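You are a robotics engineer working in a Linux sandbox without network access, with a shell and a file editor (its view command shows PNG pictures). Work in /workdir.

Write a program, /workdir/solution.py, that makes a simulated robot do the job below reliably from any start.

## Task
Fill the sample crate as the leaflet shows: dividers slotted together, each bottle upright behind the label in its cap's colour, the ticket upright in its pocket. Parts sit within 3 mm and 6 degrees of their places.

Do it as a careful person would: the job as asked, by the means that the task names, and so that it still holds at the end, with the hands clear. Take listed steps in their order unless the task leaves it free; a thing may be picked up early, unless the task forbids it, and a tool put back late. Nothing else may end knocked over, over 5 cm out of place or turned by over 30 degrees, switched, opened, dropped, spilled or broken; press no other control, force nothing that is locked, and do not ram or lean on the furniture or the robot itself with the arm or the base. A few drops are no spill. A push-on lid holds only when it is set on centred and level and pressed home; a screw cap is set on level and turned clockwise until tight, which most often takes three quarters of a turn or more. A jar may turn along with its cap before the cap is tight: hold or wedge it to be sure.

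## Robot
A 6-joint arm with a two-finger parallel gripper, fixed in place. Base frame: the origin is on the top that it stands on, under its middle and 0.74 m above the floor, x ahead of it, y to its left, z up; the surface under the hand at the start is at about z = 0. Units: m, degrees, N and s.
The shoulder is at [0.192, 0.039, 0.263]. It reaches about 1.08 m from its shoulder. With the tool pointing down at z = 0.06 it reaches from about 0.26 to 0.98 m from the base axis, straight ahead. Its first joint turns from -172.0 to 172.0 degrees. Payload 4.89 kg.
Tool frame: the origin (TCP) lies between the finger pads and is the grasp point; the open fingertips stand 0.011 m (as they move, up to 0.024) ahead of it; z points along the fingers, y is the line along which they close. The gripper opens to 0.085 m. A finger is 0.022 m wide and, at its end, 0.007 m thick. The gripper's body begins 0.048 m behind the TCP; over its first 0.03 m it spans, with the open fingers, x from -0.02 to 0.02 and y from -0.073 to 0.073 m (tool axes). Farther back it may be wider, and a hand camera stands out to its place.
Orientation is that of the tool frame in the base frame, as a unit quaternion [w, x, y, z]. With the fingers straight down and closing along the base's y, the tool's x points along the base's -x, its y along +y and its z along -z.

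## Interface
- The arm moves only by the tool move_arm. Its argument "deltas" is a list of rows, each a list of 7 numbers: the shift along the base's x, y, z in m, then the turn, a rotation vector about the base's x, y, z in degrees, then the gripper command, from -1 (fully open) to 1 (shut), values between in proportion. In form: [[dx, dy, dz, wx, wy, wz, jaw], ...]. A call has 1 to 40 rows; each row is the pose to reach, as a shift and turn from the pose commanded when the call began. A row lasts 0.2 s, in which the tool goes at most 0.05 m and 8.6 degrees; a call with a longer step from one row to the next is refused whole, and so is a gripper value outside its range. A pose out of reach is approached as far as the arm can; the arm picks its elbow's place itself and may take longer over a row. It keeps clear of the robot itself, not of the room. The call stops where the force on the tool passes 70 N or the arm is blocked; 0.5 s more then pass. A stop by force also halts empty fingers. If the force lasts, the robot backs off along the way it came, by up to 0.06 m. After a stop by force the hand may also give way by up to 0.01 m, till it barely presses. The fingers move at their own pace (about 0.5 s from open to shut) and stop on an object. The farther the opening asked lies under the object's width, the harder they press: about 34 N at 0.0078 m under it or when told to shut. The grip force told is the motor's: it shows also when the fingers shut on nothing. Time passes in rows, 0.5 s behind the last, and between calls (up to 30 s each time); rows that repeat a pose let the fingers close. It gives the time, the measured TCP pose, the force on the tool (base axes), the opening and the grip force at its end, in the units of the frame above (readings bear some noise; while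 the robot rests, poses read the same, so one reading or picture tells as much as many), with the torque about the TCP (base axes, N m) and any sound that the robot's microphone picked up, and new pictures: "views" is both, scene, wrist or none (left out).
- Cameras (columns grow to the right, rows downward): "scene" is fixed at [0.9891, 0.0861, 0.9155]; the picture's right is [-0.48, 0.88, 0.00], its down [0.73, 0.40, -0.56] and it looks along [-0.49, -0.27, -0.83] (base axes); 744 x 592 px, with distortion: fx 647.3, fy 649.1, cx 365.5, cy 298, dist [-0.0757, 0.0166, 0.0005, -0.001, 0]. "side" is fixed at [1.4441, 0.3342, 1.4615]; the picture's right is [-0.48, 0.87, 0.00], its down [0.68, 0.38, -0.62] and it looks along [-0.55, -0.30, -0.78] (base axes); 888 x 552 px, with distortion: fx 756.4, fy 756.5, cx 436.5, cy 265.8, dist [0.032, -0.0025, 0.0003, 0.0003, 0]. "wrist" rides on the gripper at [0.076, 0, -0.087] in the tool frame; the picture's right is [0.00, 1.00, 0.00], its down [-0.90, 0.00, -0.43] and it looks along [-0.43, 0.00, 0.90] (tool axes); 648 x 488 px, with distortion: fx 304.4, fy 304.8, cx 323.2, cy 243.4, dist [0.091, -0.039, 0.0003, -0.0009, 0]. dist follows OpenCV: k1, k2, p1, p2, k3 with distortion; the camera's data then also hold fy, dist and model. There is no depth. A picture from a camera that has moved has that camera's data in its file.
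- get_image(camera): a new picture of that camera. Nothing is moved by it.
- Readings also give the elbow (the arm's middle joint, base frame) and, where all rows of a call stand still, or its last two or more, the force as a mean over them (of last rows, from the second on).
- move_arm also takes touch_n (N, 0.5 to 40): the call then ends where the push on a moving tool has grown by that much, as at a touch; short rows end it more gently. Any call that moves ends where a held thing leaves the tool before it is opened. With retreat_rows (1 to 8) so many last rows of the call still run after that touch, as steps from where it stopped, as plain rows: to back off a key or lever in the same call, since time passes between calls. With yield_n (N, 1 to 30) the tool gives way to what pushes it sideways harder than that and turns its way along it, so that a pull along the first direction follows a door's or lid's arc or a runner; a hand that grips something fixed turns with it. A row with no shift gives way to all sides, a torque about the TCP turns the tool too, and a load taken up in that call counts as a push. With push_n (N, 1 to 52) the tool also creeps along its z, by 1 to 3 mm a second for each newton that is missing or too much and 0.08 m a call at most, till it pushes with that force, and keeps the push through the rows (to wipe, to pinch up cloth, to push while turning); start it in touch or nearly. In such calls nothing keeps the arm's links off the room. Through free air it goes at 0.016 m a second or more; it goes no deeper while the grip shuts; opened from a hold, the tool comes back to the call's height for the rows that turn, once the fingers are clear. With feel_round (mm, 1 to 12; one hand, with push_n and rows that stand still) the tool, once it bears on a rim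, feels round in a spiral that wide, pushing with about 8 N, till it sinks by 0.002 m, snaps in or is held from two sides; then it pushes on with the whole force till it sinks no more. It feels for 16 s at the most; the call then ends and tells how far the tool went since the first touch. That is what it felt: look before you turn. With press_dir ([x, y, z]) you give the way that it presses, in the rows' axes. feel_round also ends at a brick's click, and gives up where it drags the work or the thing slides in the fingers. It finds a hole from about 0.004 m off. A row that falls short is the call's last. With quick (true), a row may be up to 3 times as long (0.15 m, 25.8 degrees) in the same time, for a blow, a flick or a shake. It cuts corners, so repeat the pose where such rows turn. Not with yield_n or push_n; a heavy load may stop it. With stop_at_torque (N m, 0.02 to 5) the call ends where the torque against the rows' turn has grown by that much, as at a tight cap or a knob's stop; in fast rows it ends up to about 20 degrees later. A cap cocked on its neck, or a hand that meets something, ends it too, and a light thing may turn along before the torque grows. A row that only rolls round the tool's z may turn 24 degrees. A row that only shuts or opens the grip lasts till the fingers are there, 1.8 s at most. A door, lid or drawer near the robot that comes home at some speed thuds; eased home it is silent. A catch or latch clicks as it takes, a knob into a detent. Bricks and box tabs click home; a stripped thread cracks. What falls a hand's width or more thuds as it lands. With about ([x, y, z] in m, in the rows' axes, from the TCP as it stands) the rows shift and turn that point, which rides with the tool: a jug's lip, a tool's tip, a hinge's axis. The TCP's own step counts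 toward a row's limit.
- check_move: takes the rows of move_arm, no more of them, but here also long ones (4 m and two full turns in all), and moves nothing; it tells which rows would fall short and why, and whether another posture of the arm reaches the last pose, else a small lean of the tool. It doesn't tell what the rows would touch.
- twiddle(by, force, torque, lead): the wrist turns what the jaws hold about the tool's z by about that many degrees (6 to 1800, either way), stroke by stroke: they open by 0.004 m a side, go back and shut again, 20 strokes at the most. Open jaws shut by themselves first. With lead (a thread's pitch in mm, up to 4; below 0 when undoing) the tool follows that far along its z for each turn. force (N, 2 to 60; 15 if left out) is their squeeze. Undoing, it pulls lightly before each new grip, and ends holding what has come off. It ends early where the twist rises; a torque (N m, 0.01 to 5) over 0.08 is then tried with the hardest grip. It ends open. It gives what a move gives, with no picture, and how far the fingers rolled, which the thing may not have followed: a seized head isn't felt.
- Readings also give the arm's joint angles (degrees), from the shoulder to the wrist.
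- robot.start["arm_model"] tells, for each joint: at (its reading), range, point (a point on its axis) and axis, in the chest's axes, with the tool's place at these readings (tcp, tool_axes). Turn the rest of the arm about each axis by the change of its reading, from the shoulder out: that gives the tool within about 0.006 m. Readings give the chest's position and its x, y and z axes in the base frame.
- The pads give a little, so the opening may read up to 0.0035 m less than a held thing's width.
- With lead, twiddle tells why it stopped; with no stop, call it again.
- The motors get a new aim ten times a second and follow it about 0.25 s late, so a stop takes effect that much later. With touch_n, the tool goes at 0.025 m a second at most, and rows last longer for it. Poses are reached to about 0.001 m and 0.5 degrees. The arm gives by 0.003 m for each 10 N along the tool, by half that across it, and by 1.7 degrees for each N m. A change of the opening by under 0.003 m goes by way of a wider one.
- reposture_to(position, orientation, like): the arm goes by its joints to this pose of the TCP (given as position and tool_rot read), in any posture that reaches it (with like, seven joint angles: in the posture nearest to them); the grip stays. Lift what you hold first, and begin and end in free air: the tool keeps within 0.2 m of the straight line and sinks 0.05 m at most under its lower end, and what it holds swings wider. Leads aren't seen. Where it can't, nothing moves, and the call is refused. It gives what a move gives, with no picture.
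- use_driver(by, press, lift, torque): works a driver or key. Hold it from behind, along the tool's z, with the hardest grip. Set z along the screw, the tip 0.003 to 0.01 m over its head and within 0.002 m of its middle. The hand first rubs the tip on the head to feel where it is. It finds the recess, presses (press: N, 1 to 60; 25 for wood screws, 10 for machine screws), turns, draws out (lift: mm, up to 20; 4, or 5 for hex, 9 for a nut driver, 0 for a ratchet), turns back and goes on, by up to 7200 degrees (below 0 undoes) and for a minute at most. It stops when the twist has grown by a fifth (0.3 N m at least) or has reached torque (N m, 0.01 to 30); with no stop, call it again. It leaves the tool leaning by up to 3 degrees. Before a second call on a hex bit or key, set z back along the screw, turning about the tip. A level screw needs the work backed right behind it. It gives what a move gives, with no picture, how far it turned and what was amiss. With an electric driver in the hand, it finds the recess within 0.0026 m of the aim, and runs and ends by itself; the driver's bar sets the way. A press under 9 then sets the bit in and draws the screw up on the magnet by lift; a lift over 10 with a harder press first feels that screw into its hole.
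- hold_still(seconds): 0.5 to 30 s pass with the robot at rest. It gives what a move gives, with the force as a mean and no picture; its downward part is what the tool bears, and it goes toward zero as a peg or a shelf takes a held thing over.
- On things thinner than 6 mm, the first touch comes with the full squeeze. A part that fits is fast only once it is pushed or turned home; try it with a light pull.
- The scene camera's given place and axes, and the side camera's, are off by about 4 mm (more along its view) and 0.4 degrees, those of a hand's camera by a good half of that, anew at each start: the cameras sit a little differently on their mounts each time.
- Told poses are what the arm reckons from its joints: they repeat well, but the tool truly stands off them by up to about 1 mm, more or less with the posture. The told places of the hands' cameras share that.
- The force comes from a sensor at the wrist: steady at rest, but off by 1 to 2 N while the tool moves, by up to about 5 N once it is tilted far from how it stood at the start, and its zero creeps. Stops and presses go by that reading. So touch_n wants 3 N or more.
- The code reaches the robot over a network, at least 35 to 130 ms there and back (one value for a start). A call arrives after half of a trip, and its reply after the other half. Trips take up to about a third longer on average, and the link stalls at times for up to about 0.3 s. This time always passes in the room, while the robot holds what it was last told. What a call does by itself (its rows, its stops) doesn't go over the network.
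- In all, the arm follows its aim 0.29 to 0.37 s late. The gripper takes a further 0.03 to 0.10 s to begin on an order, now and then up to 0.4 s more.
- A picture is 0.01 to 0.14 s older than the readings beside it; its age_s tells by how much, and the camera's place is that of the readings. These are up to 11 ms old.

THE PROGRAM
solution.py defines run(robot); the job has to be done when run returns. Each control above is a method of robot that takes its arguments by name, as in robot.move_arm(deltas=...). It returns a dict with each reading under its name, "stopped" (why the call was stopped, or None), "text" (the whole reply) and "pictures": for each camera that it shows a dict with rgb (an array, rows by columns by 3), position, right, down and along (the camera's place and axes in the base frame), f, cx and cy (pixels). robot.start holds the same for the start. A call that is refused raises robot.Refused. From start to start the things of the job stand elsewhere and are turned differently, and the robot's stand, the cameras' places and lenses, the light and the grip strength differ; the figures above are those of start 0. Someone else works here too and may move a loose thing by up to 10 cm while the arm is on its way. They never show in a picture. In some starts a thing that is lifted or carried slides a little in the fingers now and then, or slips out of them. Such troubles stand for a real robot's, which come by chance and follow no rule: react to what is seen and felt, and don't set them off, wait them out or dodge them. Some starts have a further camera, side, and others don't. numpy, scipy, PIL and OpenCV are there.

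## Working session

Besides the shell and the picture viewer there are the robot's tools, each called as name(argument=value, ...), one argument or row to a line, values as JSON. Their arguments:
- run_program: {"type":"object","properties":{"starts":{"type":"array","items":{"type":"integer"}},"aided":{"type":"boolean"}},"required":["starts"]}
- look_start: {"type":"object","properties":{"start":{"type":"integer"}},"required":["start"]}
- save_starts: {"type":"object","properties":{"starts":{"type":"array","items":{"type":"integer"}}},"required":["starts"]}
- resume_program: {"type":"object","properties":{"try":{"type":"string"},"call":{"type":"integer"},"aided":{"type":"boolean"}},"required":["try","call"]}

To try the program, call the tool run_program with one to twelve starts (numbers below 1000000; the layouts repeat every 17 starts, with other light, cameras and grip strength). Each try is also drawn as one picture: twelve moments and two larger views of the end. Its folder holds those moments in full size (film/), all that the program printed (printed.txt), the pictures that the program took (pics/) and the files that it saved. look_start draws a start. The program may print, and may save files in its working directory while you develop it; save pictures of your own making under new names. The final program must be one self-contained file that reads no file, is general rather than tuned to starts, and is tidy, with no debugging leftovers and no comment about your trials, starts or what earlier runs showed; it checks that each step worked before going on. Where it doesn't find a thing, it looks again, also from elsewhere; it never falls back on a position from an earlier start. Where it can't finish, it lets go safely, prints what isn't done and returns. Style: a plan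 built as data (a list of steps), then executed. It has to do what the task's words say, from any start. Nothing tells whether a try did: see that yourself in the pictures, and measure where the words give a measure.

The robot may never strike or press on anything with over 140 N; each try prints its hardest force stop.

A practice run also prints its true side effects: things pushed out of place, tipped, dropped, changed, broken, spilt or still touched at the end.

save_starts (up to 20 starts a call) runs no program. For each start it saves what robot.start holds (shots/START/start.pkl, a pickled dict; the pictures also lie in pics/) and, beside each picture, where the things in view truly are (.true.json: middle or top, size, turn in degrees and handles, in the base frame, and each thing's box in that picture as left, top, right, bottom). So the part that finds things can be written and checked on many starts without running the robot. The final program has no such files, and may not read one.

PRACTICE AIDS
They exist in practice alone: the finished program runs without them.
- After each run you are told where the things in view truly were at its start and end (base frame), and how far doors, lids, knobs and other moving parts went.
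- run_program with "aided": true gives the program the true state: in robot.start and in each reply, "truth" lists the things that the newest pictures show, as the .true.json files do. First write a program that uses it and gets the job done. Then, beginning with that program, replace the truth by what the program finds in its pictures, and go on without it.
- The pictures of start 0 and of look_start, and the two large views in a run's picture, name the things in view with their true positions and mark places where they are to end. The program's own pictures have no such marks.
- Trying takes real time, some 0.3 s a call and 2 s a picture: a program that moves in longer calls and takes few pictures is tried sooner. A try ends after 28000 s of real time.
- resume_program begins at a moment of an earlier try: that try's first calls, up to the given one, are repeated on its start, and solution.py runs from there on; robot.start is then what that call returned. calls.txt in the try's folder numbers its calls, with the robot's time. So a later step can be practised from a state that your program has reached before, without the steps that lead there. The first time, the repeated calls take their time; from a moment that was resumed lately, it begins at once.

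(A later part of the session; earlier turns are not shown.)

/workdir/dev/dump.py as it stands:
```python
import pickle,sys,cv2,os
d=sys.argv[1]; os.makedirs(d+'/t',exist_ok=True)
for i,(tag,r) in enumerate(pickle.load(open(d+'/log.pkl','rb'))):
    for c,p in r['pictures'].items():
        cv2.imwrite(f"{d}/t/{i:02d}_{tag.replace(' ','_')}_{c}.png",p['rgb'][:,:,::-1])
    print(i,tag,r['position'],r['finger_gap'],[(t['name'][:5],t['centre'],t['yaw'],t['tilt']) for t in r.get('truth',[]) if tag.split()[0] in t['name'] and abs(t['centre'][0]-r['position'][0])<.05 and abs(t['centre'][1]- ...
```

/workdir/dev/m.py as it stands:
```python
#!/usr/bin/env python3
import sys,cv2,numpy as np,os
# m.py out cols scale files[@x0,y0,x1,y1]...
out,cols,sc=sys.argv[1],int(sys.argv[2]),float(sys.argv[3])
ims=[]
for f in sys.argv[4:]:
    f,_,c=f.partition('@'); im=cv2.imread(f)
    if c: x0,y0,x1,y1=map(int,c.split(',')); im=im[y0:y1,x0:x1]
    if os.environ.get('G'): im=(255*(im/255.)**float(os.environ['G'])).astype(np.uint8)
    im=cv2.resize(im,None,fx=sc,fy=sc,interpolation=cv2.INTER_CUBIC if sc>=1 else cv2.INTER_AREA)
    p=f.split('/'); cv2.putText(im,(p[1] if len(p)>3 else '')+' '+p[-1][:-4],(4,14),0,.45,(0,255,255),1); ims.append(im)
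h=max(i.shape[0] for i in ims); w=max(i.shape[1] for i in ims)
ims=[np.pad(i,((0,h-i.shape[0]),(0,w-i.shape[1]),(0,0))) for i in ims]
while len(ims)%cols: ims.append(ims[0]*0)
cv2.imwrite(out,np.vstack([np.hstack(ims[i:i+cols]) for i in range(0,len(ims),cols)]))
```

View /workdir/v/a.png

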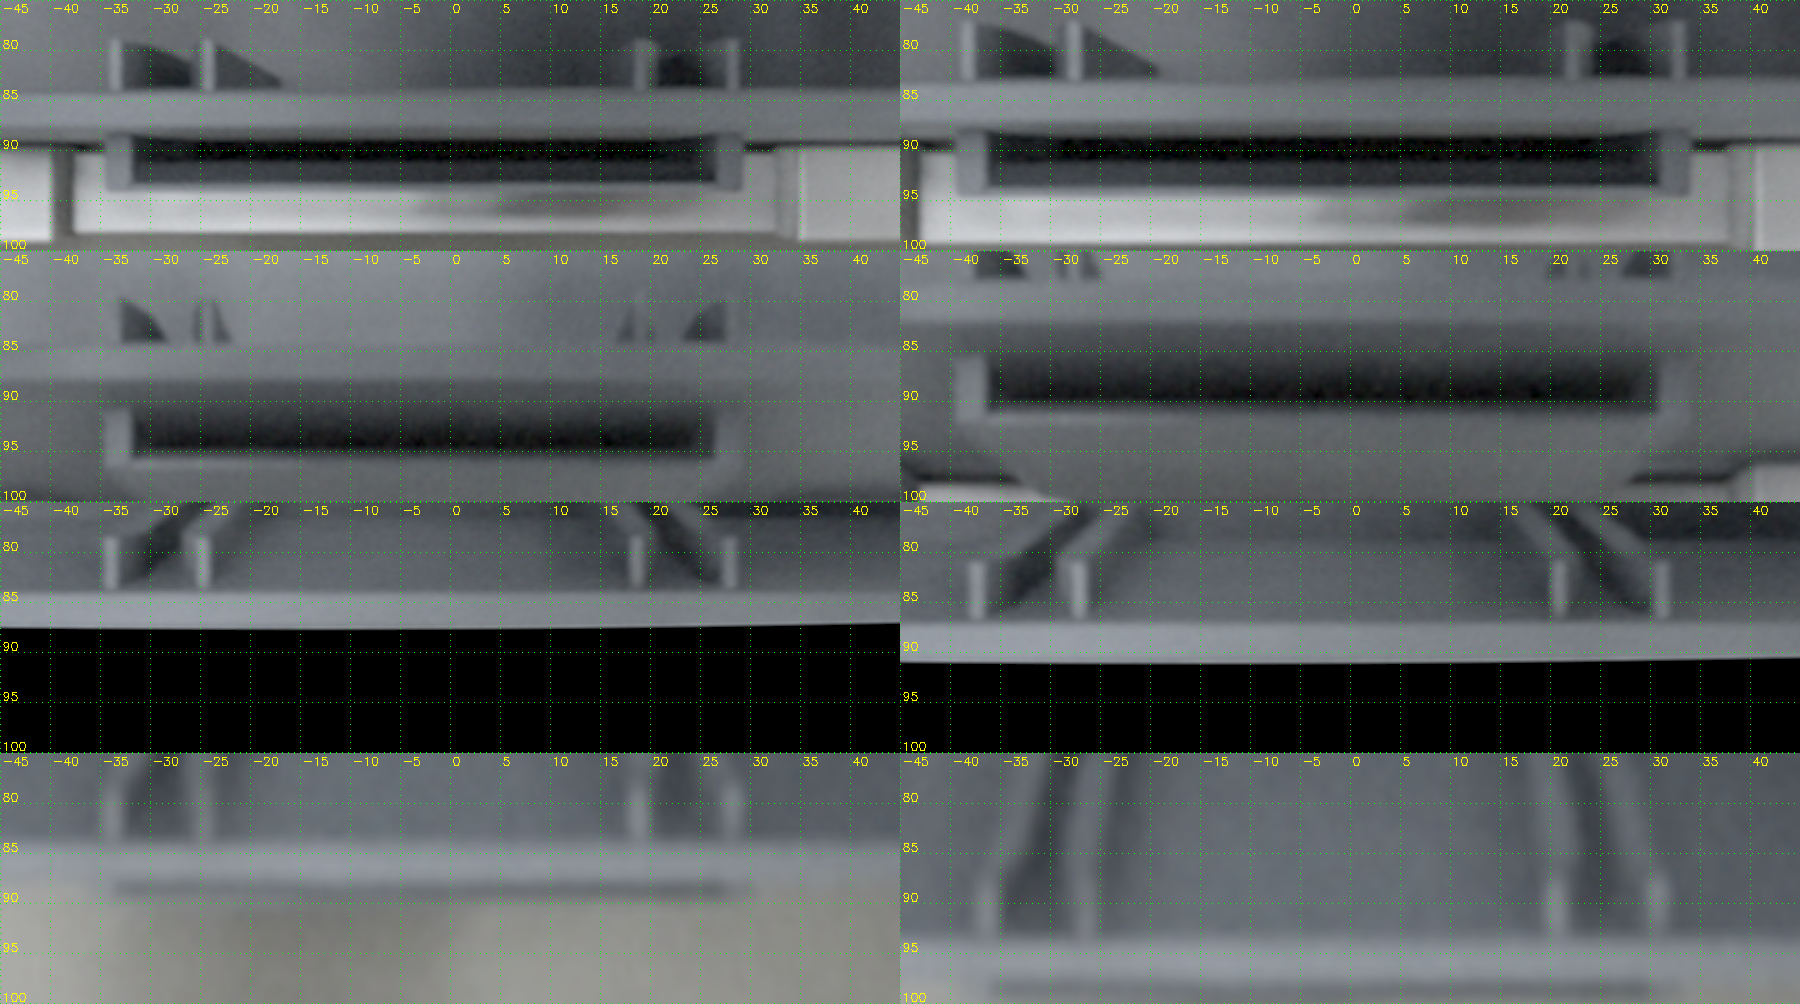

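```bash
cd /workdir; cat > dev/e3.py <<'E'
import numpy as np, cv2, pickle
from scipy.spatial.transform import Rotation as Rot
DOWN=np.diag([-1.,1,-1])
def rz(d): return Rot.from_euler('z',d,degrees=True).as_matrix()
def q2m(q): return Rot.from_quat([q[1],q[2],q[3],q[0]]).as_matrix()
LOG=[]
class Arm:
    def __init__(s,robot):
        s.r=robot; s.last=robot.start; s.p=np.array(robot.start['position']); s.yaw=0.; s.gap=.085
    def pick_yaw(s,p,yaws):
        j=np.degrees(np.arctan2(p[1],p[0]-.06)-np.arcsin(.127/np.hypot(p[1],p[0]-.06)))
        c=[y+k*360 for y in yaws for k in(-2,-1,0,1)]
        return min(c,key=lambda y:abs(y-j))
    def go(s,tag,p=None,yaw=None,gap=None,step=0.04,hold=0,**kw):
        p=s.p if p is None else np.array(p,float); yaw=s.yaw if yaw is None else yaw
        if gap is not None: s.gap=gap
        d=p-s.p; w=np.array([0,0,yaw-s.yaw])
        n=int(max(1,np.ceil(np.linalg.norm(d)/step),np.ceil(np.linalg.norm(w)/8.4)))
        rows=[[*(d*i/n),*(w*i/n),1-2*s.gap/.085] for i in list(range(1,n+1))+[n]*hold]
        r=s.last=s.r.move_arm(deltas=[[float(x) for x in r] for r in rows],**kw)
        s.p=p; s.yaw=yaw
        e=Rot.from_matrix(q2m(r['tool_rot'])@(rz(yaw)@DOWN).T).as_rotvec(degrees=True)
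        ex={k:v for k,v in r.items() if k not in('stopped','text','time','position','tool_rot','contact_force','mean force','torque','finger_gap','grasp_force','joint angles','elbow',"joints allow a turn about the tool's z of",'chest position','chest axes','truth','pictures')}
        near=''
        if r['pictures']:
            R=q2m(r['tool_rot']); t=min(r['truth'],key=lambda t:np.linalg.norm(np.array(t['centre'])-r['position']-.045*R[:,2]))
            near=(t['name'],np.round((np.array(t['centre'])-r['position'])@R*1000,1).tolist(),t['tilt'])
        print(r['time'],tag,np.round((r['position']-p)*1000,1),np.round(e,2),r['finger_gap'],r['grasp_force'],r['contact_force'],r['torque'],r['stopped'] or '',ex or '',near)
        if r['stopped']: s.p=np.array(r['position'])
        LOG.append((tag,r))
        return r
def run(robot):
    try: job(robot)
    finally: pickle.dump([l for l in LOG if l[1]['pictures']],open('log.pkl','wb'))
def job(robot):
    A=Arm(robot); T=robot.start['truth']
    tk=[t for t in T if 'ticket' in t['name']][0]; cy=tk['yaw']; Rc=rz(cy)
    C=np.array(tk['centre'])*[1,1,0]+Rc@[.26,.069,0]
    Z=lambda p,z:np.array([p[0],p[1],z])
    A.go('up',Z(A.p,.35)); A.go('over',Z(C,.33))
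    def key(t): return (t['name'],-(np.array(t['centre'])-C)@Rc[:,1])
    D=sorted([t for t in T if 'divider' in t['name']],key=key)
    for t,(x,y,a) in zip(D,[(0,.0265,0),(0,-.0265,0),(-.0285,0,90),(.0285,0,90)]):
        p=t['centre']; n=t['name']
        A.go(n+' hover',Z(p,.13),A.pick_yaw(p,[cy,cy+180]),gap=.02,views='wrist')
        A.go('down',Z(p,.073),step=.02); A.go('grip',gap=0,views='wrist')
        A.go('lift',Z(p,.15),step=.02,views='wrist')
        q=C+Rc@[x,y,0]
        A.go('carry',Z(q,.145),A.pick_yaw(q,[cy+a,cy+a+180]))
        A.go('near',Z(q,.135 if a else .129),views='wrist')
        if A.last['finger_gap']<.001: A.go('LOST',Z(q,.25),gap=.085,views='both'); return
        A.go('insert',Z(q,.069),step=.004,touch_n=8)
        A.go('open',gap=.02); A.go('out',Z(q,.13),views='wrist')
    for col,x in [('white',-.057),('blue',0),('red',.057)]:
        for t,y in zip([t for t in T if col in t['name']],[.053,0,-.053]):
            p=t['centre']; q=C+Rc@[x,y,0]; yaw=A.pick_yaw(q,[cy+45+90*k for k in range(4)])
            r=A.go(col+' hover',Z(p,.15),yaw,gap=.062,views='both')
            p2=min([np.array(u['centre']) for u in r['truth'] if u['name']==t['name']],key=lambda c:np.linalg.norm(c-p))
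            if np.linalg.norm(p2-p)>.003: print('MOVED',p,p2); p=p2; A.go('hover2',Z(p,.15))
            A.go('down',Z(p,.092),step=.02); A.go('grip',gap=0)
            A.go('lift',Z(p,.2),step=.03,views='wrist')
            A.go('carry',Z(q,.2),views='wrist')
            if A.last['finger_gap']<.02: A.go('LOST',Z(q,.25),gap=.085,views='both'); return
            A.go('near',Z(q,.165),step=.02)
            A.go('insert',Z(q,.093),step=.005,touch_n=8)
            A.go('open',gap=.052); A.go('out',Z(q,.15))
    p=tk['centre']+Rc@[-.02,.0015,0]
    yaw=A.pick_yaw(p,[cy,cy+180])
    A.go('ticket hover',Z(p,.14),yaw,gap=.02,views='wrist')
    A.go('down',Z(p,.085),step=.02); A.go('grip',gap=0,views='wrist')
    A.go('lift',Z(p,.19),step=.02,views='wrist')
    q=C+Rc@[.0902,-.02,0]
    A.go('carry',Z(q,.19),yaw+90); A.go('near',Z(q,.14),views='wrist')
    A.go('insert',Z(q,.08),step=.004,touch_n=5,views='both')
    A.go('open',gap=.008); A.go('out',Z(q,.15),views='both')
E
cp dev/e3.py solution.py
```

```text
(no output)
```

run_program(
  starts=[0],
  aided=true,
)

```text
start 0: the program ran to its end; ended at 242 s after 128 calls; force stops 0; side effects: none; picture: runs/004_start0/film.png
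truly, at the start (base frame, m): long divider middle [0.81, -0.325, 0.036], turned -180.0 degrees; short divider middle [0.81, -0.245, 0.036], turned -180.0 degrees; long divider middle [0.81, -0.365, 0.036], turned -180.0 degrees; short divider middle [0.81, -0.285, 0.037], turned 180.0 degrees; lot ticket middle [0.81, -0.206, 0.04], turned -180.0 degrees; white-capped bottle middle [0.275, -0.274, 0.044], turned -20.0 degrees; white-capped bottle middle [0.473, -0.077, 0.044], turned 149.0 degrees; white-capped bottle middle [0.224, -0.451, 0.044], turned 104.0 degrees; blue-capped bottle middle [0.335, -0.107, 0.044], turned -100.0 degrees; blue-capped bottle middle [0.392, -0.364, 0.044], turned 64.0 degrees; blue-capped bottle middle [0.26, -0.186, 0.044], turned -129.0 degrees; red-capped bottle middle [0.374, -0.243, 0.044], turned -88.0 degrees; red-capped bottle middle [0.317, -0.403, 0.044], turned 88.0 degrees; red-capped bottle middle [0.175, -0.255, 0.044], turned -7.0 degrees; leaflet middle [0.615, -0.546, 0.133], turned -178.0 degrees; sample crate middle [0.547, -0.275, 0.028], turned -180.0 degrees
truly, at the end (base frame, m): long divider middle [0.55, -0.249, 0.036], turned -180.0 degrees; short divider middle [0.522, -0.276, 0.036], turned 90.0 degrees; long divider middle [0.55, -0.302, 0.036], turned -180.0 degrees; short divider middle [0.578, -0.276, 0.036], turned 90.0 degrees; lot ticket middle [0.459, -0.276, 0.053], turned -90.0 degrees; white-capped bottle middle [0.607, -0.329, 0.049], turned -20.0 degrees; white-capped bottle middle [0.607, -0.276, 0.049], turned 149.0 degrees; white-capped bottle middle [0.607, -0.223, 0.049], turned 105.0 degrees; blue-capped bottle middle [0.549, -0.328, 0.049], turned -100.0 degrees; blue-capped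 bottle middle [0.549, -0.275, 0.049], turned 64.0 degrees; blue-capped bottle middle [0.55, -0.223, 0.049], turned -129.0 degrees; red-capped bottle middle [0.492, -0.329, 0.049], turned -89.0 degrees; red-capped bottle middle [0.495, -0.277, 0.049], turned 86.0 degrees; red-capped bottle middle [0.492, -0.223, 0.049], turned -7.0 degrees; sample crate middle [0.547, -0.275, 0.028], turned -180.0 degrees; leaflet middle [0.615, -0.546, 0.133], turned -178.0 degrees
0.11 -0.04 -0.03] 0.0409 33.5 [-0.9, 0.1, 0.9] [-0.08, -0.16, 0.0]   
213.9 lift [-1.   0.7 -0.8] [ 0.11 -0.04 -0.03] 0.0409 33.6 [-0.3, -0.1, -0.8] [0.01, -0.05, -0.02]   ('red-capped bottle', [-0.5, -0.6, 48.2], 0)
216.3 carry [-0.6  1.1 -0.4] [ 0.04  0.11 -0.03] 0.0409 33.3 [-0.6, 0.6, -0.1] [-0.08, -0.1, 0.0]   ('red-capped bottle', [-0.6, -1.0, 47.6], 0)
217.6 near [-0.2  0.1  0.2] [ 0.11 -0.04 -0.03] 0.0409 33.7 [-0.3, -0.5, 0.0] [0.08, -0.05, 0.02]   
221.6 insert [-0.6  0.   4.1] [ 0.11 -0.04 -0.03] 0.0409 33.9 [-0.5, 0.5, 1.7] [-0.09, -0.11, 0.01] stopped in row 15: the force on the tool changed by as much as was asked; the commanded pose now lies on the row's line, as far along as the tool got {'stopped in row 15': "the force on the tool changed by as much as was asked; the commanded pose now lies on the row's line, as far along as the tool got"} 
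222.8 open [-0.1  0.1  0. ] [ 0.11 -0.04 -0.03] 0.0521 0.1 [-0.1, 1.0, 0.7] [-0.14, -0.02, 0.01]   
224.0 out [-0.1  0.3  0.2] [ 0.11 -0.04 -0.03] 0.0521 0.1 [-0.8, 0.5, -0.5] [-0.07, -0.12, 0.0]   
226.6 ticket hover [-0.3  0.9 -0.4] [0.23 0.11 0.11] 0.0199 0.0 [-1.5, 0.0, -0.5] [0.0, -0.21, -0.01]   ('lot ticket', [19.5, 0.2, 99.6], 3)
228.1 down [0.2 0.2 0.3] [ 0.23 -0.11  0.  ] 0.0199 0.0 [-0.8, 0.4, 0.3] [-0.06, -0.13, 0.01]   
229.3 grip [0.2 1.3 0.3] [ 0.46 -0.11  0.  ] 0.0017 26.8 [-1.0, 3.0, 0.3] [0.14, -0.14, -0.01]   ('lot ticket', [20.3, -0.2, 45.3], 2)
231.3 lift [-0.2  0.1 -0.8] [ 0.23 -0.11  0.  ] 0.0017 26.7 [-0.9, -0.3, -0.3] [0.04, -0.12, 0.0]   ('lot ticket', [19.9, -0.8, 45.2], 0)
234.3 carry [-0.7  0.  -0.6] [ 0.08 -0.24  0.16] 0.0017 26.8 [-0.2, 0.3, -0.2] [-0.03, -0.03, 0.0]   
235.5 near [-0.3 -0.4  0.1] [ 0.24 -0.08  0.16] 0.0017 27.0 [-0.5, 0.3, -0.2] [-0.03, -0.08, 0.01]   ('lot ticket', [20.8, -0.4, 45.0], 0)
238.8 insert [-0.3 -0.1 18.3] [ 0.24 -0.08  0.16] 0.0017 26.8 [-1.4, 0.7, 1.7] [-0.08, -0.19, 0.02] stopped in row 13: the force on the tool changed by as much as was asked; the commanded pose now lies on the row's line, as far along as the tool got {'stopped in row 13': "the force on the tool changed by as much as was asked; the commanded pose now lies on the row's line, as far along as the tool got"} ('lot ticket', [21.1, -0.4, 45.2], 0)
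240.5 open [-0.1  0.   0. ] [ 0.24 -0.08  0.16] 0.0081 0.0 [-0.6, 0.5, 0.2] [-0.07, -0.07, 0.01]   
241.8 out [-0.2  0.   0. ] [ 0.08 -0.24  0.16] 0.0081 0.0 [-0.3, 0.6, -0.3] [-0.06, -0.03, 0.0]   ('lot ticket', [21.1, 1.1, 97.0], 0)
```

```bash
cd /workdir; cut -c1-260 runs/004_start0/printed.txt | (head -56; echo ...; tail -10)
```

```text
1.4 up [ 0.2  0.  -0.1] [0.   0.   0.11] 0.0851 0.0 [-0.6, -0.3, -0.7] [0.04, -0.1, -0.01]   
3.8 over [ 0.   0.2 -0.3] [0.   0.11 0.  ] 0.0851 0.0 [-0.9, 0.2, -0.5] [-0.04, -0.14, 0.0]   
6.4 long divider hover [0.2 0.4 0.2] [0.   0.11 0.  ] 0.0196 0.1 [-0.6, 0.1, 0.0] [-0.03, -0.08, 0.01]   ('long divider', [0.0, -0.4, 94.2], 0)
7.8 down [0.2 0.3 0. ] [0. 0. 0.] 0.0196 0.0 [-0.4, -0.1, 0.3] [0.0, -0.06, 0.01]   
9.0 grip [ 0.1  0.5 -0.1] [0.11 0.   0.  ] 0.0028 29.2 [-0.3, 0.7, 0.0] [0.05, -0.05, 0.02]   ('long divider', [0.1, -0.6, 36.9], 0)
10.6 lift [0.2 0.  0.1] [0. 0. 0.] 0.0028 28.1 [-0.9, 0.6, -0.6] [-0.09, -0.13, -0.02]   ('long divider', [0.2, -1.0, 37.1], 0)
12.8 carry [ 0.1  0.  -0.2] [0. 0. 0.] 0.0028 28.2 [0.1, 0.0, 0.3] [0.01, 0.03, 0.01]   
13.8 near [ 0.1 -0.1  0.2] [0. 0. 0.] 0.0028 28.5 [-0.5, 0.2, 0.4] [-0.02, -0.08, 0.01]   ('long divider', [0.1, -0.4, 37.2], 0)
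17.8 insert [0.1 0.  3.9] [0. 0. 0.] 0.0028 29.2 [0.2, -0.2, 1.0] [0.01, 0.01, 0.01] stopped in row 15: the force on the tool changed by as much as was asked; the commanded pose now lies on the row's line, as far along as the tool got {'stopped in row 15': "th
18.9 open [ 0.   0.  -0.1] [0. 0. 0.] 0.0199 0.0 [-0.3, 0.0, 0.4] [0.0, -0.05, 0.0]   
20.2 out [-0.2  0.2  0. ] [0. 0. 0.] 0.0199 0.1 [-0.3, -0.1, -0.7] [0.03, -0.05, -0.02]   ('long divider', [-0.2, -0.7, 94.0], 0)
22.4 long divider hover [ 0.1  0.7 -0.7] [0.   0.23 0.  ] 0.0199 0.0 [-0.9, -0.1, 0.1] [0.0, -0.16, 0.01]   ('long divider', [-0.3, -0.7, 93.3], 0)
23.8 down [0.3 0.1 0.4] [0. 0. 0.] 0.0199 0.1 [-0.4, 0.1, 0.4] [-0.02, -0.05, 0.0]   
25.0 grip [0.3 0.2 0.2] [0. 0. 0.] 0.0028 28.2 [-1.1, 0.6, 0.5] [0.02, -0.14, 0.0]   ('long divider', [0.3, -0.2, 37.2], 0)
26.6 lift [ 0.1  0.6 -0.2] [0. 0. 0.] 0.0028 28.4 [-0.3, 0.5, -0.3] [-0.06, -0.06, -0.02]   ('long divider', [0.1, -1.6, 36.8], 0)
28.9 carry [0.3 0.2 0.6] [0. 0. 0.] 0.0028 28.7 [-0.1, -0.3, -0.3] [0.07, -0.02, -0.01]   
29.9 near [0.5 0.3 0.1] [0. 0. 0.] 0.0028 29.3 [-0.4, 0.4, 0.1] [-0.06, -0.05, 0.01]   ('long divider', [0.5, -0.8, 37.1], 0)
33.8 insert [0.4 0.1 4.4] [0. 0. 0.] 0.0028 28.6 [-0.6, -0.2, 0.3] [0.01, -0.11, 0.0] stopped in row 15: the force on the tool changed by as much as was asked; the commanded pose now lies on the row's line, as far along as the tool got {'stopped in row 15': "t
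35.0 open [0. 0. 0.] [0. 0. 0.] 0.0199 0.0 [-0.6, 0.0, -0.1] [0.0, -0.08, 0.01]   
36.1 out [-0.1 -0.2  0. ] [-0.11  0.    0.  ] 0.0199 0.1 [-0.4, 0.4, -0.6] [-0.05, -0.05, 0.0]   ('long divider', [-0.1, -0.1, 94.0], 0)
38.4 short divider hover [-0.2  0.5  0.3] [0.   0.23 0.  ] 0.0199 0.1 [-0.5, 0.5, 0.1] [-0.06, -0.08, 0.0]   ('short divider', [-0.6, -0.5, 93.3], 0)
39.8 down [ 0.   0.2 -0.3] [0.   0.11 0.  ] 0.0199 0.0 [-0.4, 0.2, 0.2] [-0.04, -0.06, 0.0]   
41.0 grip [ 0.   0.4 -0.5] [0. 0. 0.] 0.0028 28.3 [-0.7, 1.5, 0.8] [-0.09, -0.13, 0.0]   ('short divider', [0.0, -0.4, 35.5], 0)
42.6 lift [-0.4  0.1 -0.4] [0.   0.11 0.  ] 0.0028 28.9 [-0.8, -0.2, -0.6] [0.02, -0.11, -0.01]   ('short divider', [0.5, -1.1, 35.6], 0)
45.6 carry [-0.7  0.2 -0.4] [-0.08  0.08  0.16] 0.0028 28.5 [0.0, 0.3, -0.2] [-0.02, -0.01, -0.01]   
46.6 near [-1.   0.   0.4] [ 0.   -0.16  0.16] 0.0028 28.6 [-0.9, 0.4, 0.8] [-0.05, -0.13, 0.01]   ('short divider', [-1.0, 0.4, 35.4], 0)
50.9 insert [-0.4  0.   2.8] [ 0.   -0.16  0.16] 0.0028 28.9 [-0.3, -0.5, 1.2] [0.07, -0.04, 0.0] stopped in row 17: the force on the tool changed by as much as was asked; the commanded pose now lies on the row's line, as far along as the tool got {'stopped in
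52.1 open [-0.1  0.1 -0.1] [ 0.   -0.16  0.16] 0.0199 0.2 [-0.6, 0.2, 0.2] [-0.03, -0.08, 0.0]   
53.3 out [-0.4  0.  -0.2] [ 0.   -0.16  0.16] 0.0199 0.2 [-0.7, 0.1, -0.1] [0.0, -0.1, -0.01]   ('short divider', [-1.0, -0.4, 93.8], 0)
56.4 short divider hover [0.5 0.4 0. ] [0.11 0.11 0.  ] 0.0199 0.0 [-0.7, -0.1, 0.2] [0.01, -0.12, 0.0]   ('short divider', [0.3, -0.6, 94.0], 0)
57.8 down [0.2 0.  0.1] [ 0.11  0.11 -0.11] 0.0199 0.1 [-0.4, 0.6, 0.5] [-0.09, -0.06, 0.01]   
59.0 grip [0.2 0.2 0. ] [0.23 0.11 0.  ] 0.0028 28.5 [-0.6, 1.7, 1.0] [0.0, -0.11, 0.03]   ('short divider', [0.1, -1.3, 37.0], 1)
60.6 lift [ 0.  -0.1 -0.4] [ 0.11  0.11 -0.11] 0.0028 29.0 [-0.5, 0.0, -0.5] [-0.01, -0.07, 0.0]   ('short divider', [-0.1, -1.0, 36.6], 0)
63.6 carry [-0.   0.1 -0.2] [ 0.08  0.24 -0.16] 0.0028 28.3 [-0.3, 1.1, -0.2] [-0.16, -0.04, 0.0]   
64.6 near [-0.   0.1  0. ] [ 0.08  0.24 -0.16] 0.0028 28.2 [-1.1, -0.1, 0.2] [0.01, -0.16, 0.0]   ('short divider', [-1.2, -0.3, 37.0], 0)
68.9 insert [ 0.4 -0.3  4.1] [ 0.08  0.24 -0.16] 0.0028 28.3 [-0.5, 0.5, 0.5] [-0.05, -0.08, 0.01] stopped in row 17: the force on the tool changed by as much as was asked; the commanded pose now lies on the row's line, as far along as the tool got {'stopped i
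70.2 open [0. 0. 0.] [ 0.08  0.24 -0.16] 0.0199 0.0 [-0.3, 0.3, 0.0] [-0.04, -0.04, 0.01]   
71.4 out [-0.2  0.7 -0.6] [ 0.    0.   -0.08] 0.0199 0.1 [-0.3, 0.3, -0.2] [-0.04, -0.05, -0.02]   ('short divider', [-1.7, 0.7, 93.4], 0)
73.7 white hover [-0.1  0.6 -0.4] [-0.07 -0.47 -0.03] 0.0619 0.1 [0.4, 0.3, 0.0] [-0.02, 0.07, -0.01]   ('white-capped bottle', [0.2, -0.9, 105.6], 0)
75.2 down [-0.3  0.2  0.1] [-0.13 -0.32 -0.03] 0.0619 0.0 [-0.9, -0.1, 0.1] [0.01, -0.13, 0.0]   
76.4 grip [-0.5  0.9  0.2] [ 0.21 -0.09 -0.03] 0.0403 33.7 [-0.4, 0.3, 1.5] [-0.09, -0.11, -0.01]   
78.1 lift [-0.4  0.3 -0.3] [ 0.11 -0.04 -0.03] 0.0403 33.7 [-0.3, -0.5, -0.1] [0.08, -0.03, -0.03]   ('white-capped bottle', [0.2, -0.7, 47.7], 0)
80.9 carry [-0.3  0.5 -0.4] [ 0.11 -0.04 -0.03] 0.0403 33.6 [-0.5, 0.8, -0.1] [-0.13, -0.06, 0.0]   ('white-capped bottle', [-0.6, -0.2, 47.6], 0)
82.1 near [-0.3  0.4 -0.2] [ 0.11 -0.04 -0.03] 0.0403 33.3 [-1.0, -0.1, -0.1] [0.02, -0.16, 0.0]   
86.0 insert [ 0.4 -0.1  4. ] [-0.04 -0.11 -0.03] 0.0403 33.1 [-0.5, 0.0, 1.0] [-0.03, -0.08, 0.0] stopped in row 15: the force on the tool changed by as much as was asked; the commanded pose now lies on the row's line, as far along as the tool got {'stopped in
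87.2 open [-0.3  0.7 -0.1] [-0.04 -0.11 -0.03] 0.0521 0.1 [-0.3, -0.1, 0.2] [0.0, -0.06, -0.01]   
88.4 out [-1.1  0.8  0.1] [-0.04 -0.11 -0.03] 0.0521 0.0 [-0.5, -0.2, -0.3] [0.03, -0.09, -0.01]   
90.8 white hover [-0.4  0.   0.1] [-0.19 -0.17 -0.03] 0.0619 0.1 [-0.6, 0.0, -0.2] [0.02, -0.1, -0.01]   ('white-capped bottle', [0.2, 0.3, 106.1], 0)
92.2 down [-0.9  0.4 -0.1] [-0.04 -0.11 -0.03] 0.0619 0.1 [-1.1, -0.2, 0.7] [0.02, -0.16, 0.0]   
93.4 grip [-0.9  0.3  0.4] [-0.04 -0.11 -0.03] 0.0409 33.5 [-0.4, -0.3, 1.9] [0.06, -0.04, 0.0]   
95.0 lift [-0.9  0.3 -0.1] [-0.04 -0.11 -0.03] 0.0409 34.1 [-0.7, 0.0, -0.4] [0.01, -0.11, -0.01]   ('white-capped bottle', [-1.5, -0.3, 47.9], 0)
97.1 carry [-0.5  0.1 -0.1] [-0.04 -0.11 -0.03] 0.0409 34.2 [-1.0, 0.5, -0.4] [-0.09, -0.14, 0.01]   ('white-capped bottle', [-1.0, -0.5, 47.9], 0)
98.3 near [-0.4  0.3 -0.1] [-0.04 -0.11 -0.03] 0.0409 33.9 [-1.1, -0.2, 0.7] [0.03, -0.15, 0.0]   
102.2 insert [-0.3  0.1  4. ] [-0.04 -0.11 -0.03] 0.0409 33.5 [-0.2, -0.1, 1.1] [0.0, -0.03, 0.01] stopped in row 15: the force on the tool changed by as much as was asked; the commanded pose now lies on the row's line, as far along as the tool got {'stopped i
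103.4 open [0. 0. 0.] [-0.04 -0.11 -0.03] 0.0521 0.1 [-0.2, -0.1, 0.7] [0.01, -0.02, 0.0]   
104.6 out [-0.3  0.3 -0.2] [-0.04 -0.11 -0.03] 0.0521 0.1 [-0.9, 0.2, -0.5] [-0.03, -0.13, 0.0]   
...
224.0 out [-0.1  0.3  0.2] [ 0.11 -0.04 -0.03] 0.0521 0.1 [-0.8, 0.5, -0.5] [-0.07, -0.12, 0.0]   
226.6 ticket hover [-0.3  0.9 -0.4] [0.23 0.11 0.11] 0.0199 0.0 [-1.5, 0.0, -0.5] [0.0, -0.21, -0.01]   ('lot ticket', [19.5, 0.2, 99.6], 3)
228.1 down [0.2 0.2 0.3] [ 0.23 -0.11  0.  ] 0.0199 0.0 [-0.8, 0.4, 0.3] [-0.06, -0.13, 0.01]   
229.3 grip [0.2 1.3 0.3] [ 0.46 -0.11  0.  ] 0.0017 26.8 [-1.0, 3.0, 0.3] [0.14, -0.14, -0.01]   ('lot ticket', [20.3, -0.2, 45.3], 2)
231.3 lift [-0.2  0.1 -0.8] [ 0.23 -0.11  0.  ] 0.0017 26.7 [-0.9, -0.3, -0.3] [0.04, -0.12, 0.0]   ('lot ticket', [19.9, -0.8, 45.2], 0)
234.3 carry [-0.7  0.  -0.6] [ 0.08 -0.24  0.16] 0.0017 26.8 [-0.2, 0.3, -0.2] [-0.03, -0.03, 0.0]   
235.5 near [-0.3 -0.4  0.1] [ 0.24 -0.08  0.16] 0.0017 27.0 [-0.5, 0.3, -0.2] [-0.03, -0.08, 0.01]   ('lot ticket', [20.8, -0.4, 45.0], 0)
238.8 insert [-0.3 -0.1 18.3] [ 0.24 -0.08  0.16] 0.0017 26.8 [-1.4, 0.7, 1.7] [-0.08, -0.19, 0.02] stopped in row 13: the force on the tool changed by as much as was asked; the commanded pose now lies on the row's line, as far along as the tool got {'stopped 
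240.5 open [-0.1  0.   0. ] [ 0.24 -0.08  0.16] 0.0081 0.0 [-0.6, 0.5, 0.2] [-0.07, -0.07, 0.01]   
241.8 out [-0.2  0.   0. ] [ 0.08 -0.24  0.16] 0.0081 0.0 [-0.3, 0.6, -0.3] [-0.06, -0.03, 0.0]   ('lot ticket', [21.1, 1.1, 97.0], 0)
```

View /workdir/runs/004_start0/film.png

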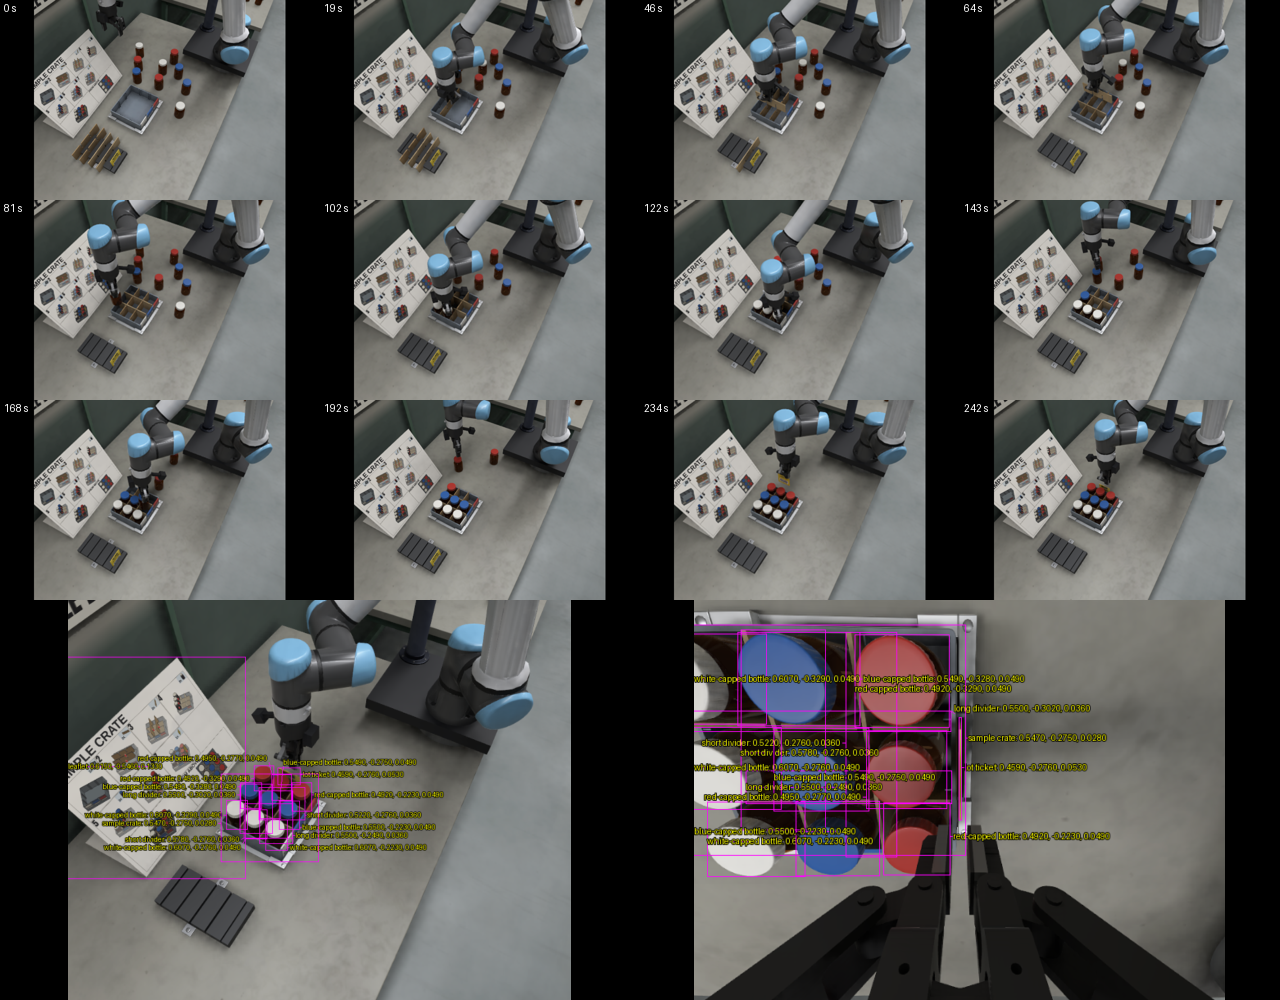

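```bash
cd /workdir; python3 dev/dump.py runs/004_start0 >/dev/null; T=runs/004_start0/t; ls $T | tail -12; G=0.8 dev/m.py v/a.png 3 1 $T/03_* $T/04_* $T/13_* $T/19_* $(ls $T/*carry_wrist.png | sed -n '2p;9p') $(ls $T/*wrist.png | tail -3); df -h . | tail -1; du -sh runs/004_start0
```

```text
44_red_hover_scene.png
44_red_hover_wrist.png
45_lift_wrist.png
46_carry_wrist.png
47_ticket_hover_wrist.png
48_grip_wrist.png
49_lift_wrist.png
50_near_wrist.png
51_insert_scene.png
51_insert_wrist.png
52_out_scene.png
52_out_wrist.png
/dev/vda        252G  1.7G   80G   3% /
119M	runs/004_start0
```

View /workdir/v/a.png

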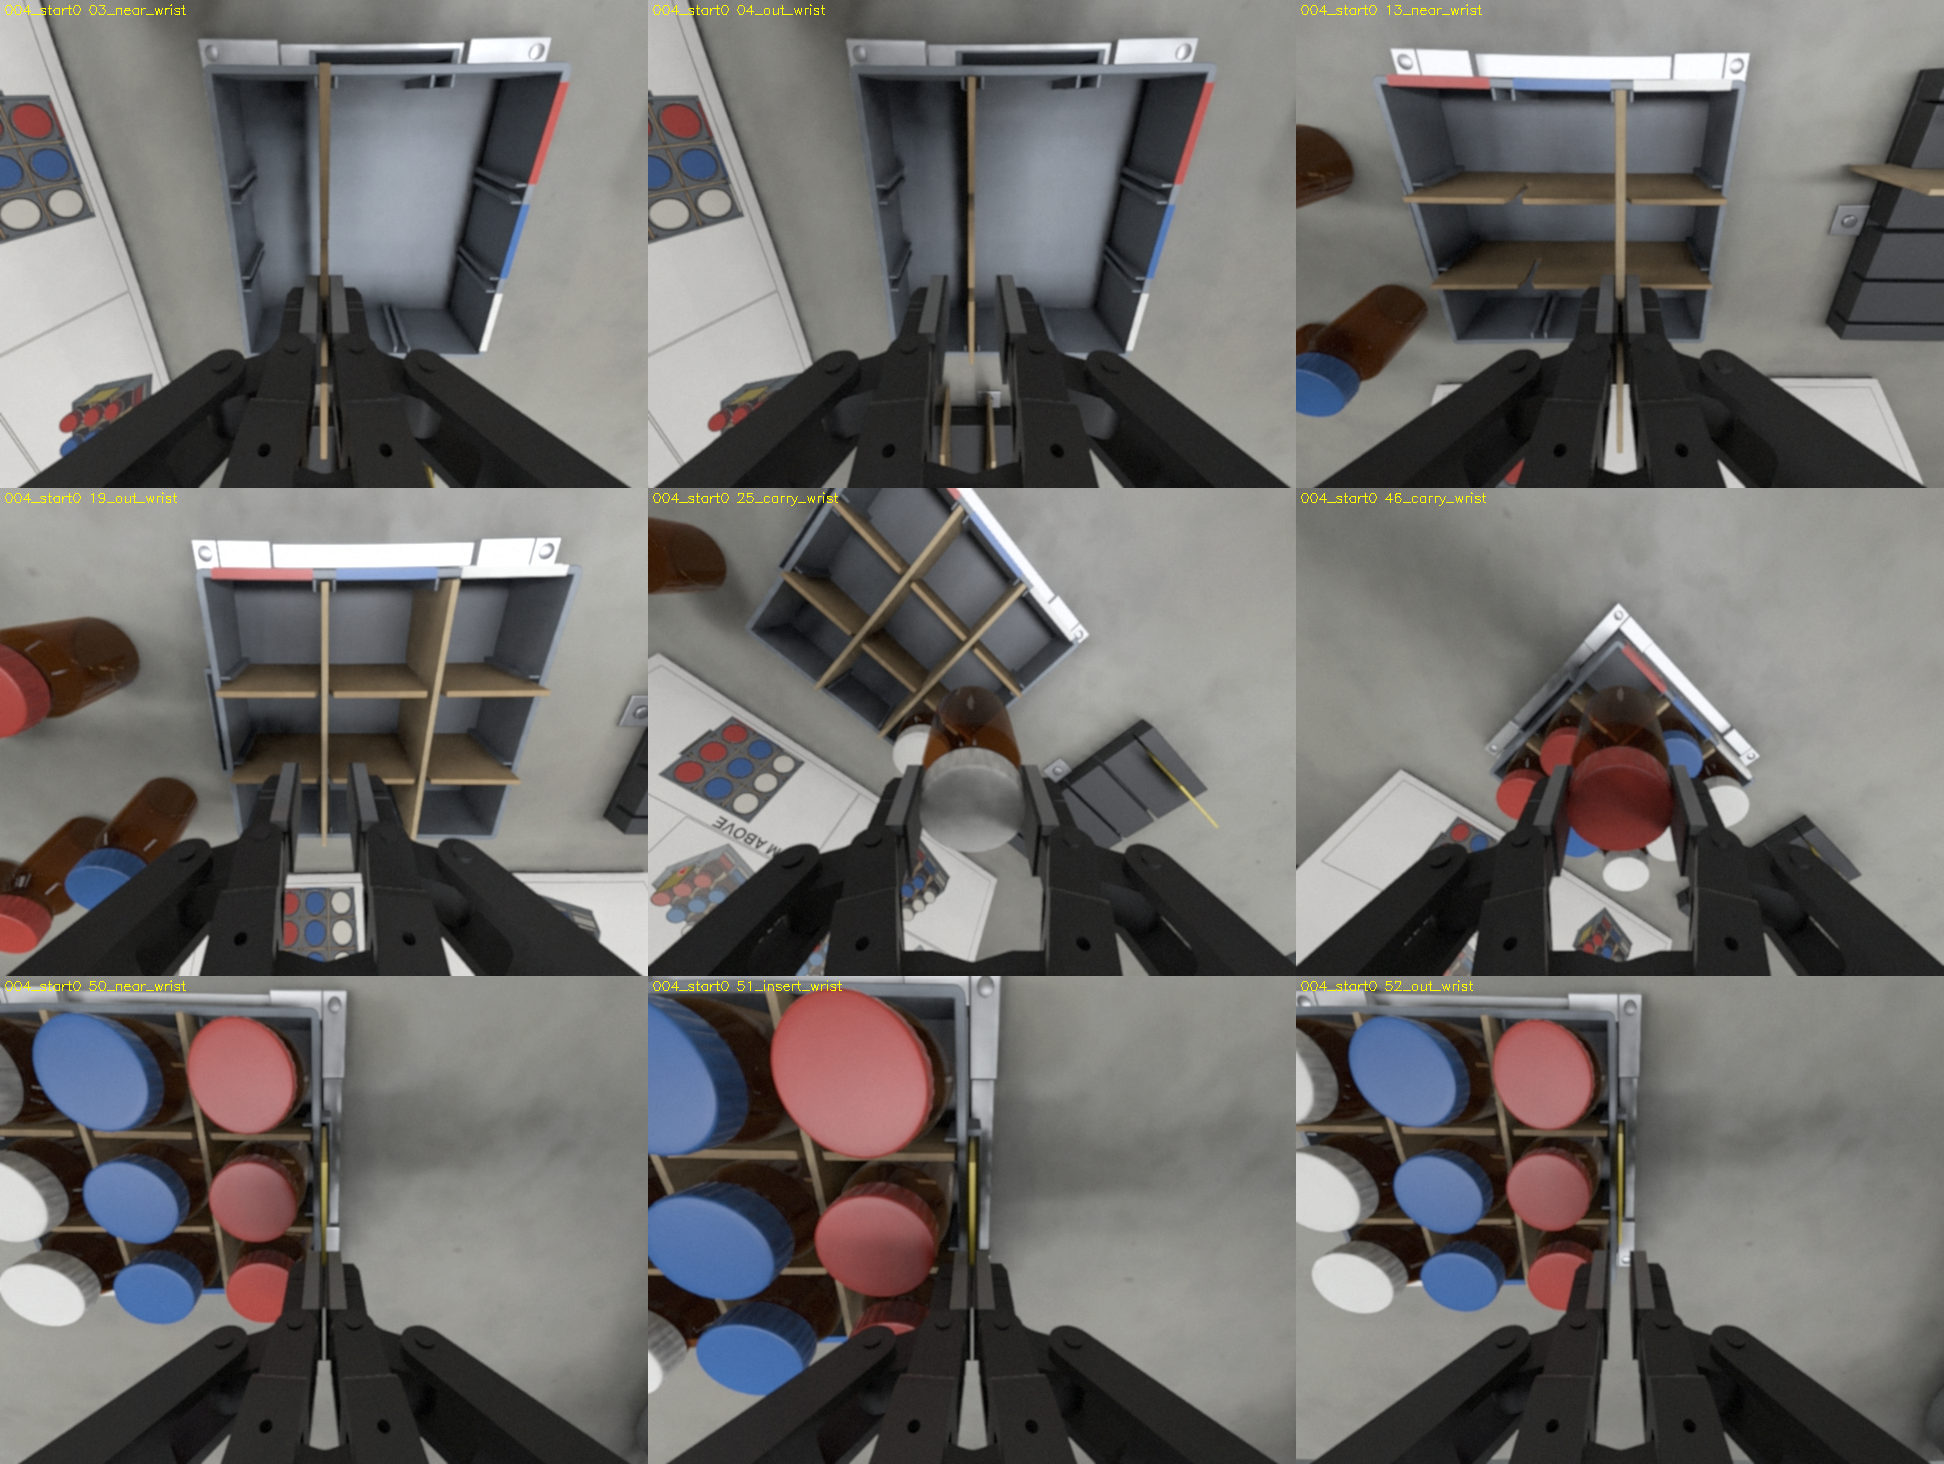

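```bash
cd /workdir; python3 - <<'E'
s=open('dev/e3.py').read()
s=s.replace("LOG=[]","LOG=[]\nF=open('log.txt','w')\nimport builtins\ndef print(*a): builtins.print(*a,file=F,flush=True)")
s=s.replace("r['stopped'] or '',ex or ''","(r['stopped'] or '')[:70],{k:v for k,v in ex.items() if not k.startswith('stopped')} or ''")
s=s.replace("views='both'); return","views='both'); print(A.last['truth']); continue")
s=s.replace("[-.02,.0015,0]","[-.025,.001,0]").replace("[.0902,-.02,0]","[.0902,-.025,0]")
s=s.replace("gap=.062,views='both'","gap=.062,views='wrist'").replace("A.go('grip',gap=0,views='wrist')","A.go('grip',gap=0)")
s=s.replace("t=min(r['truth'],key","t=min(r['truth'] or [dict(name='-',centre=[0,0,0],tilt=0)],key")
open('dev/e3.py','w').write(s)
E
cp dev/e3.py solution.py
```

```text
(no output)
```

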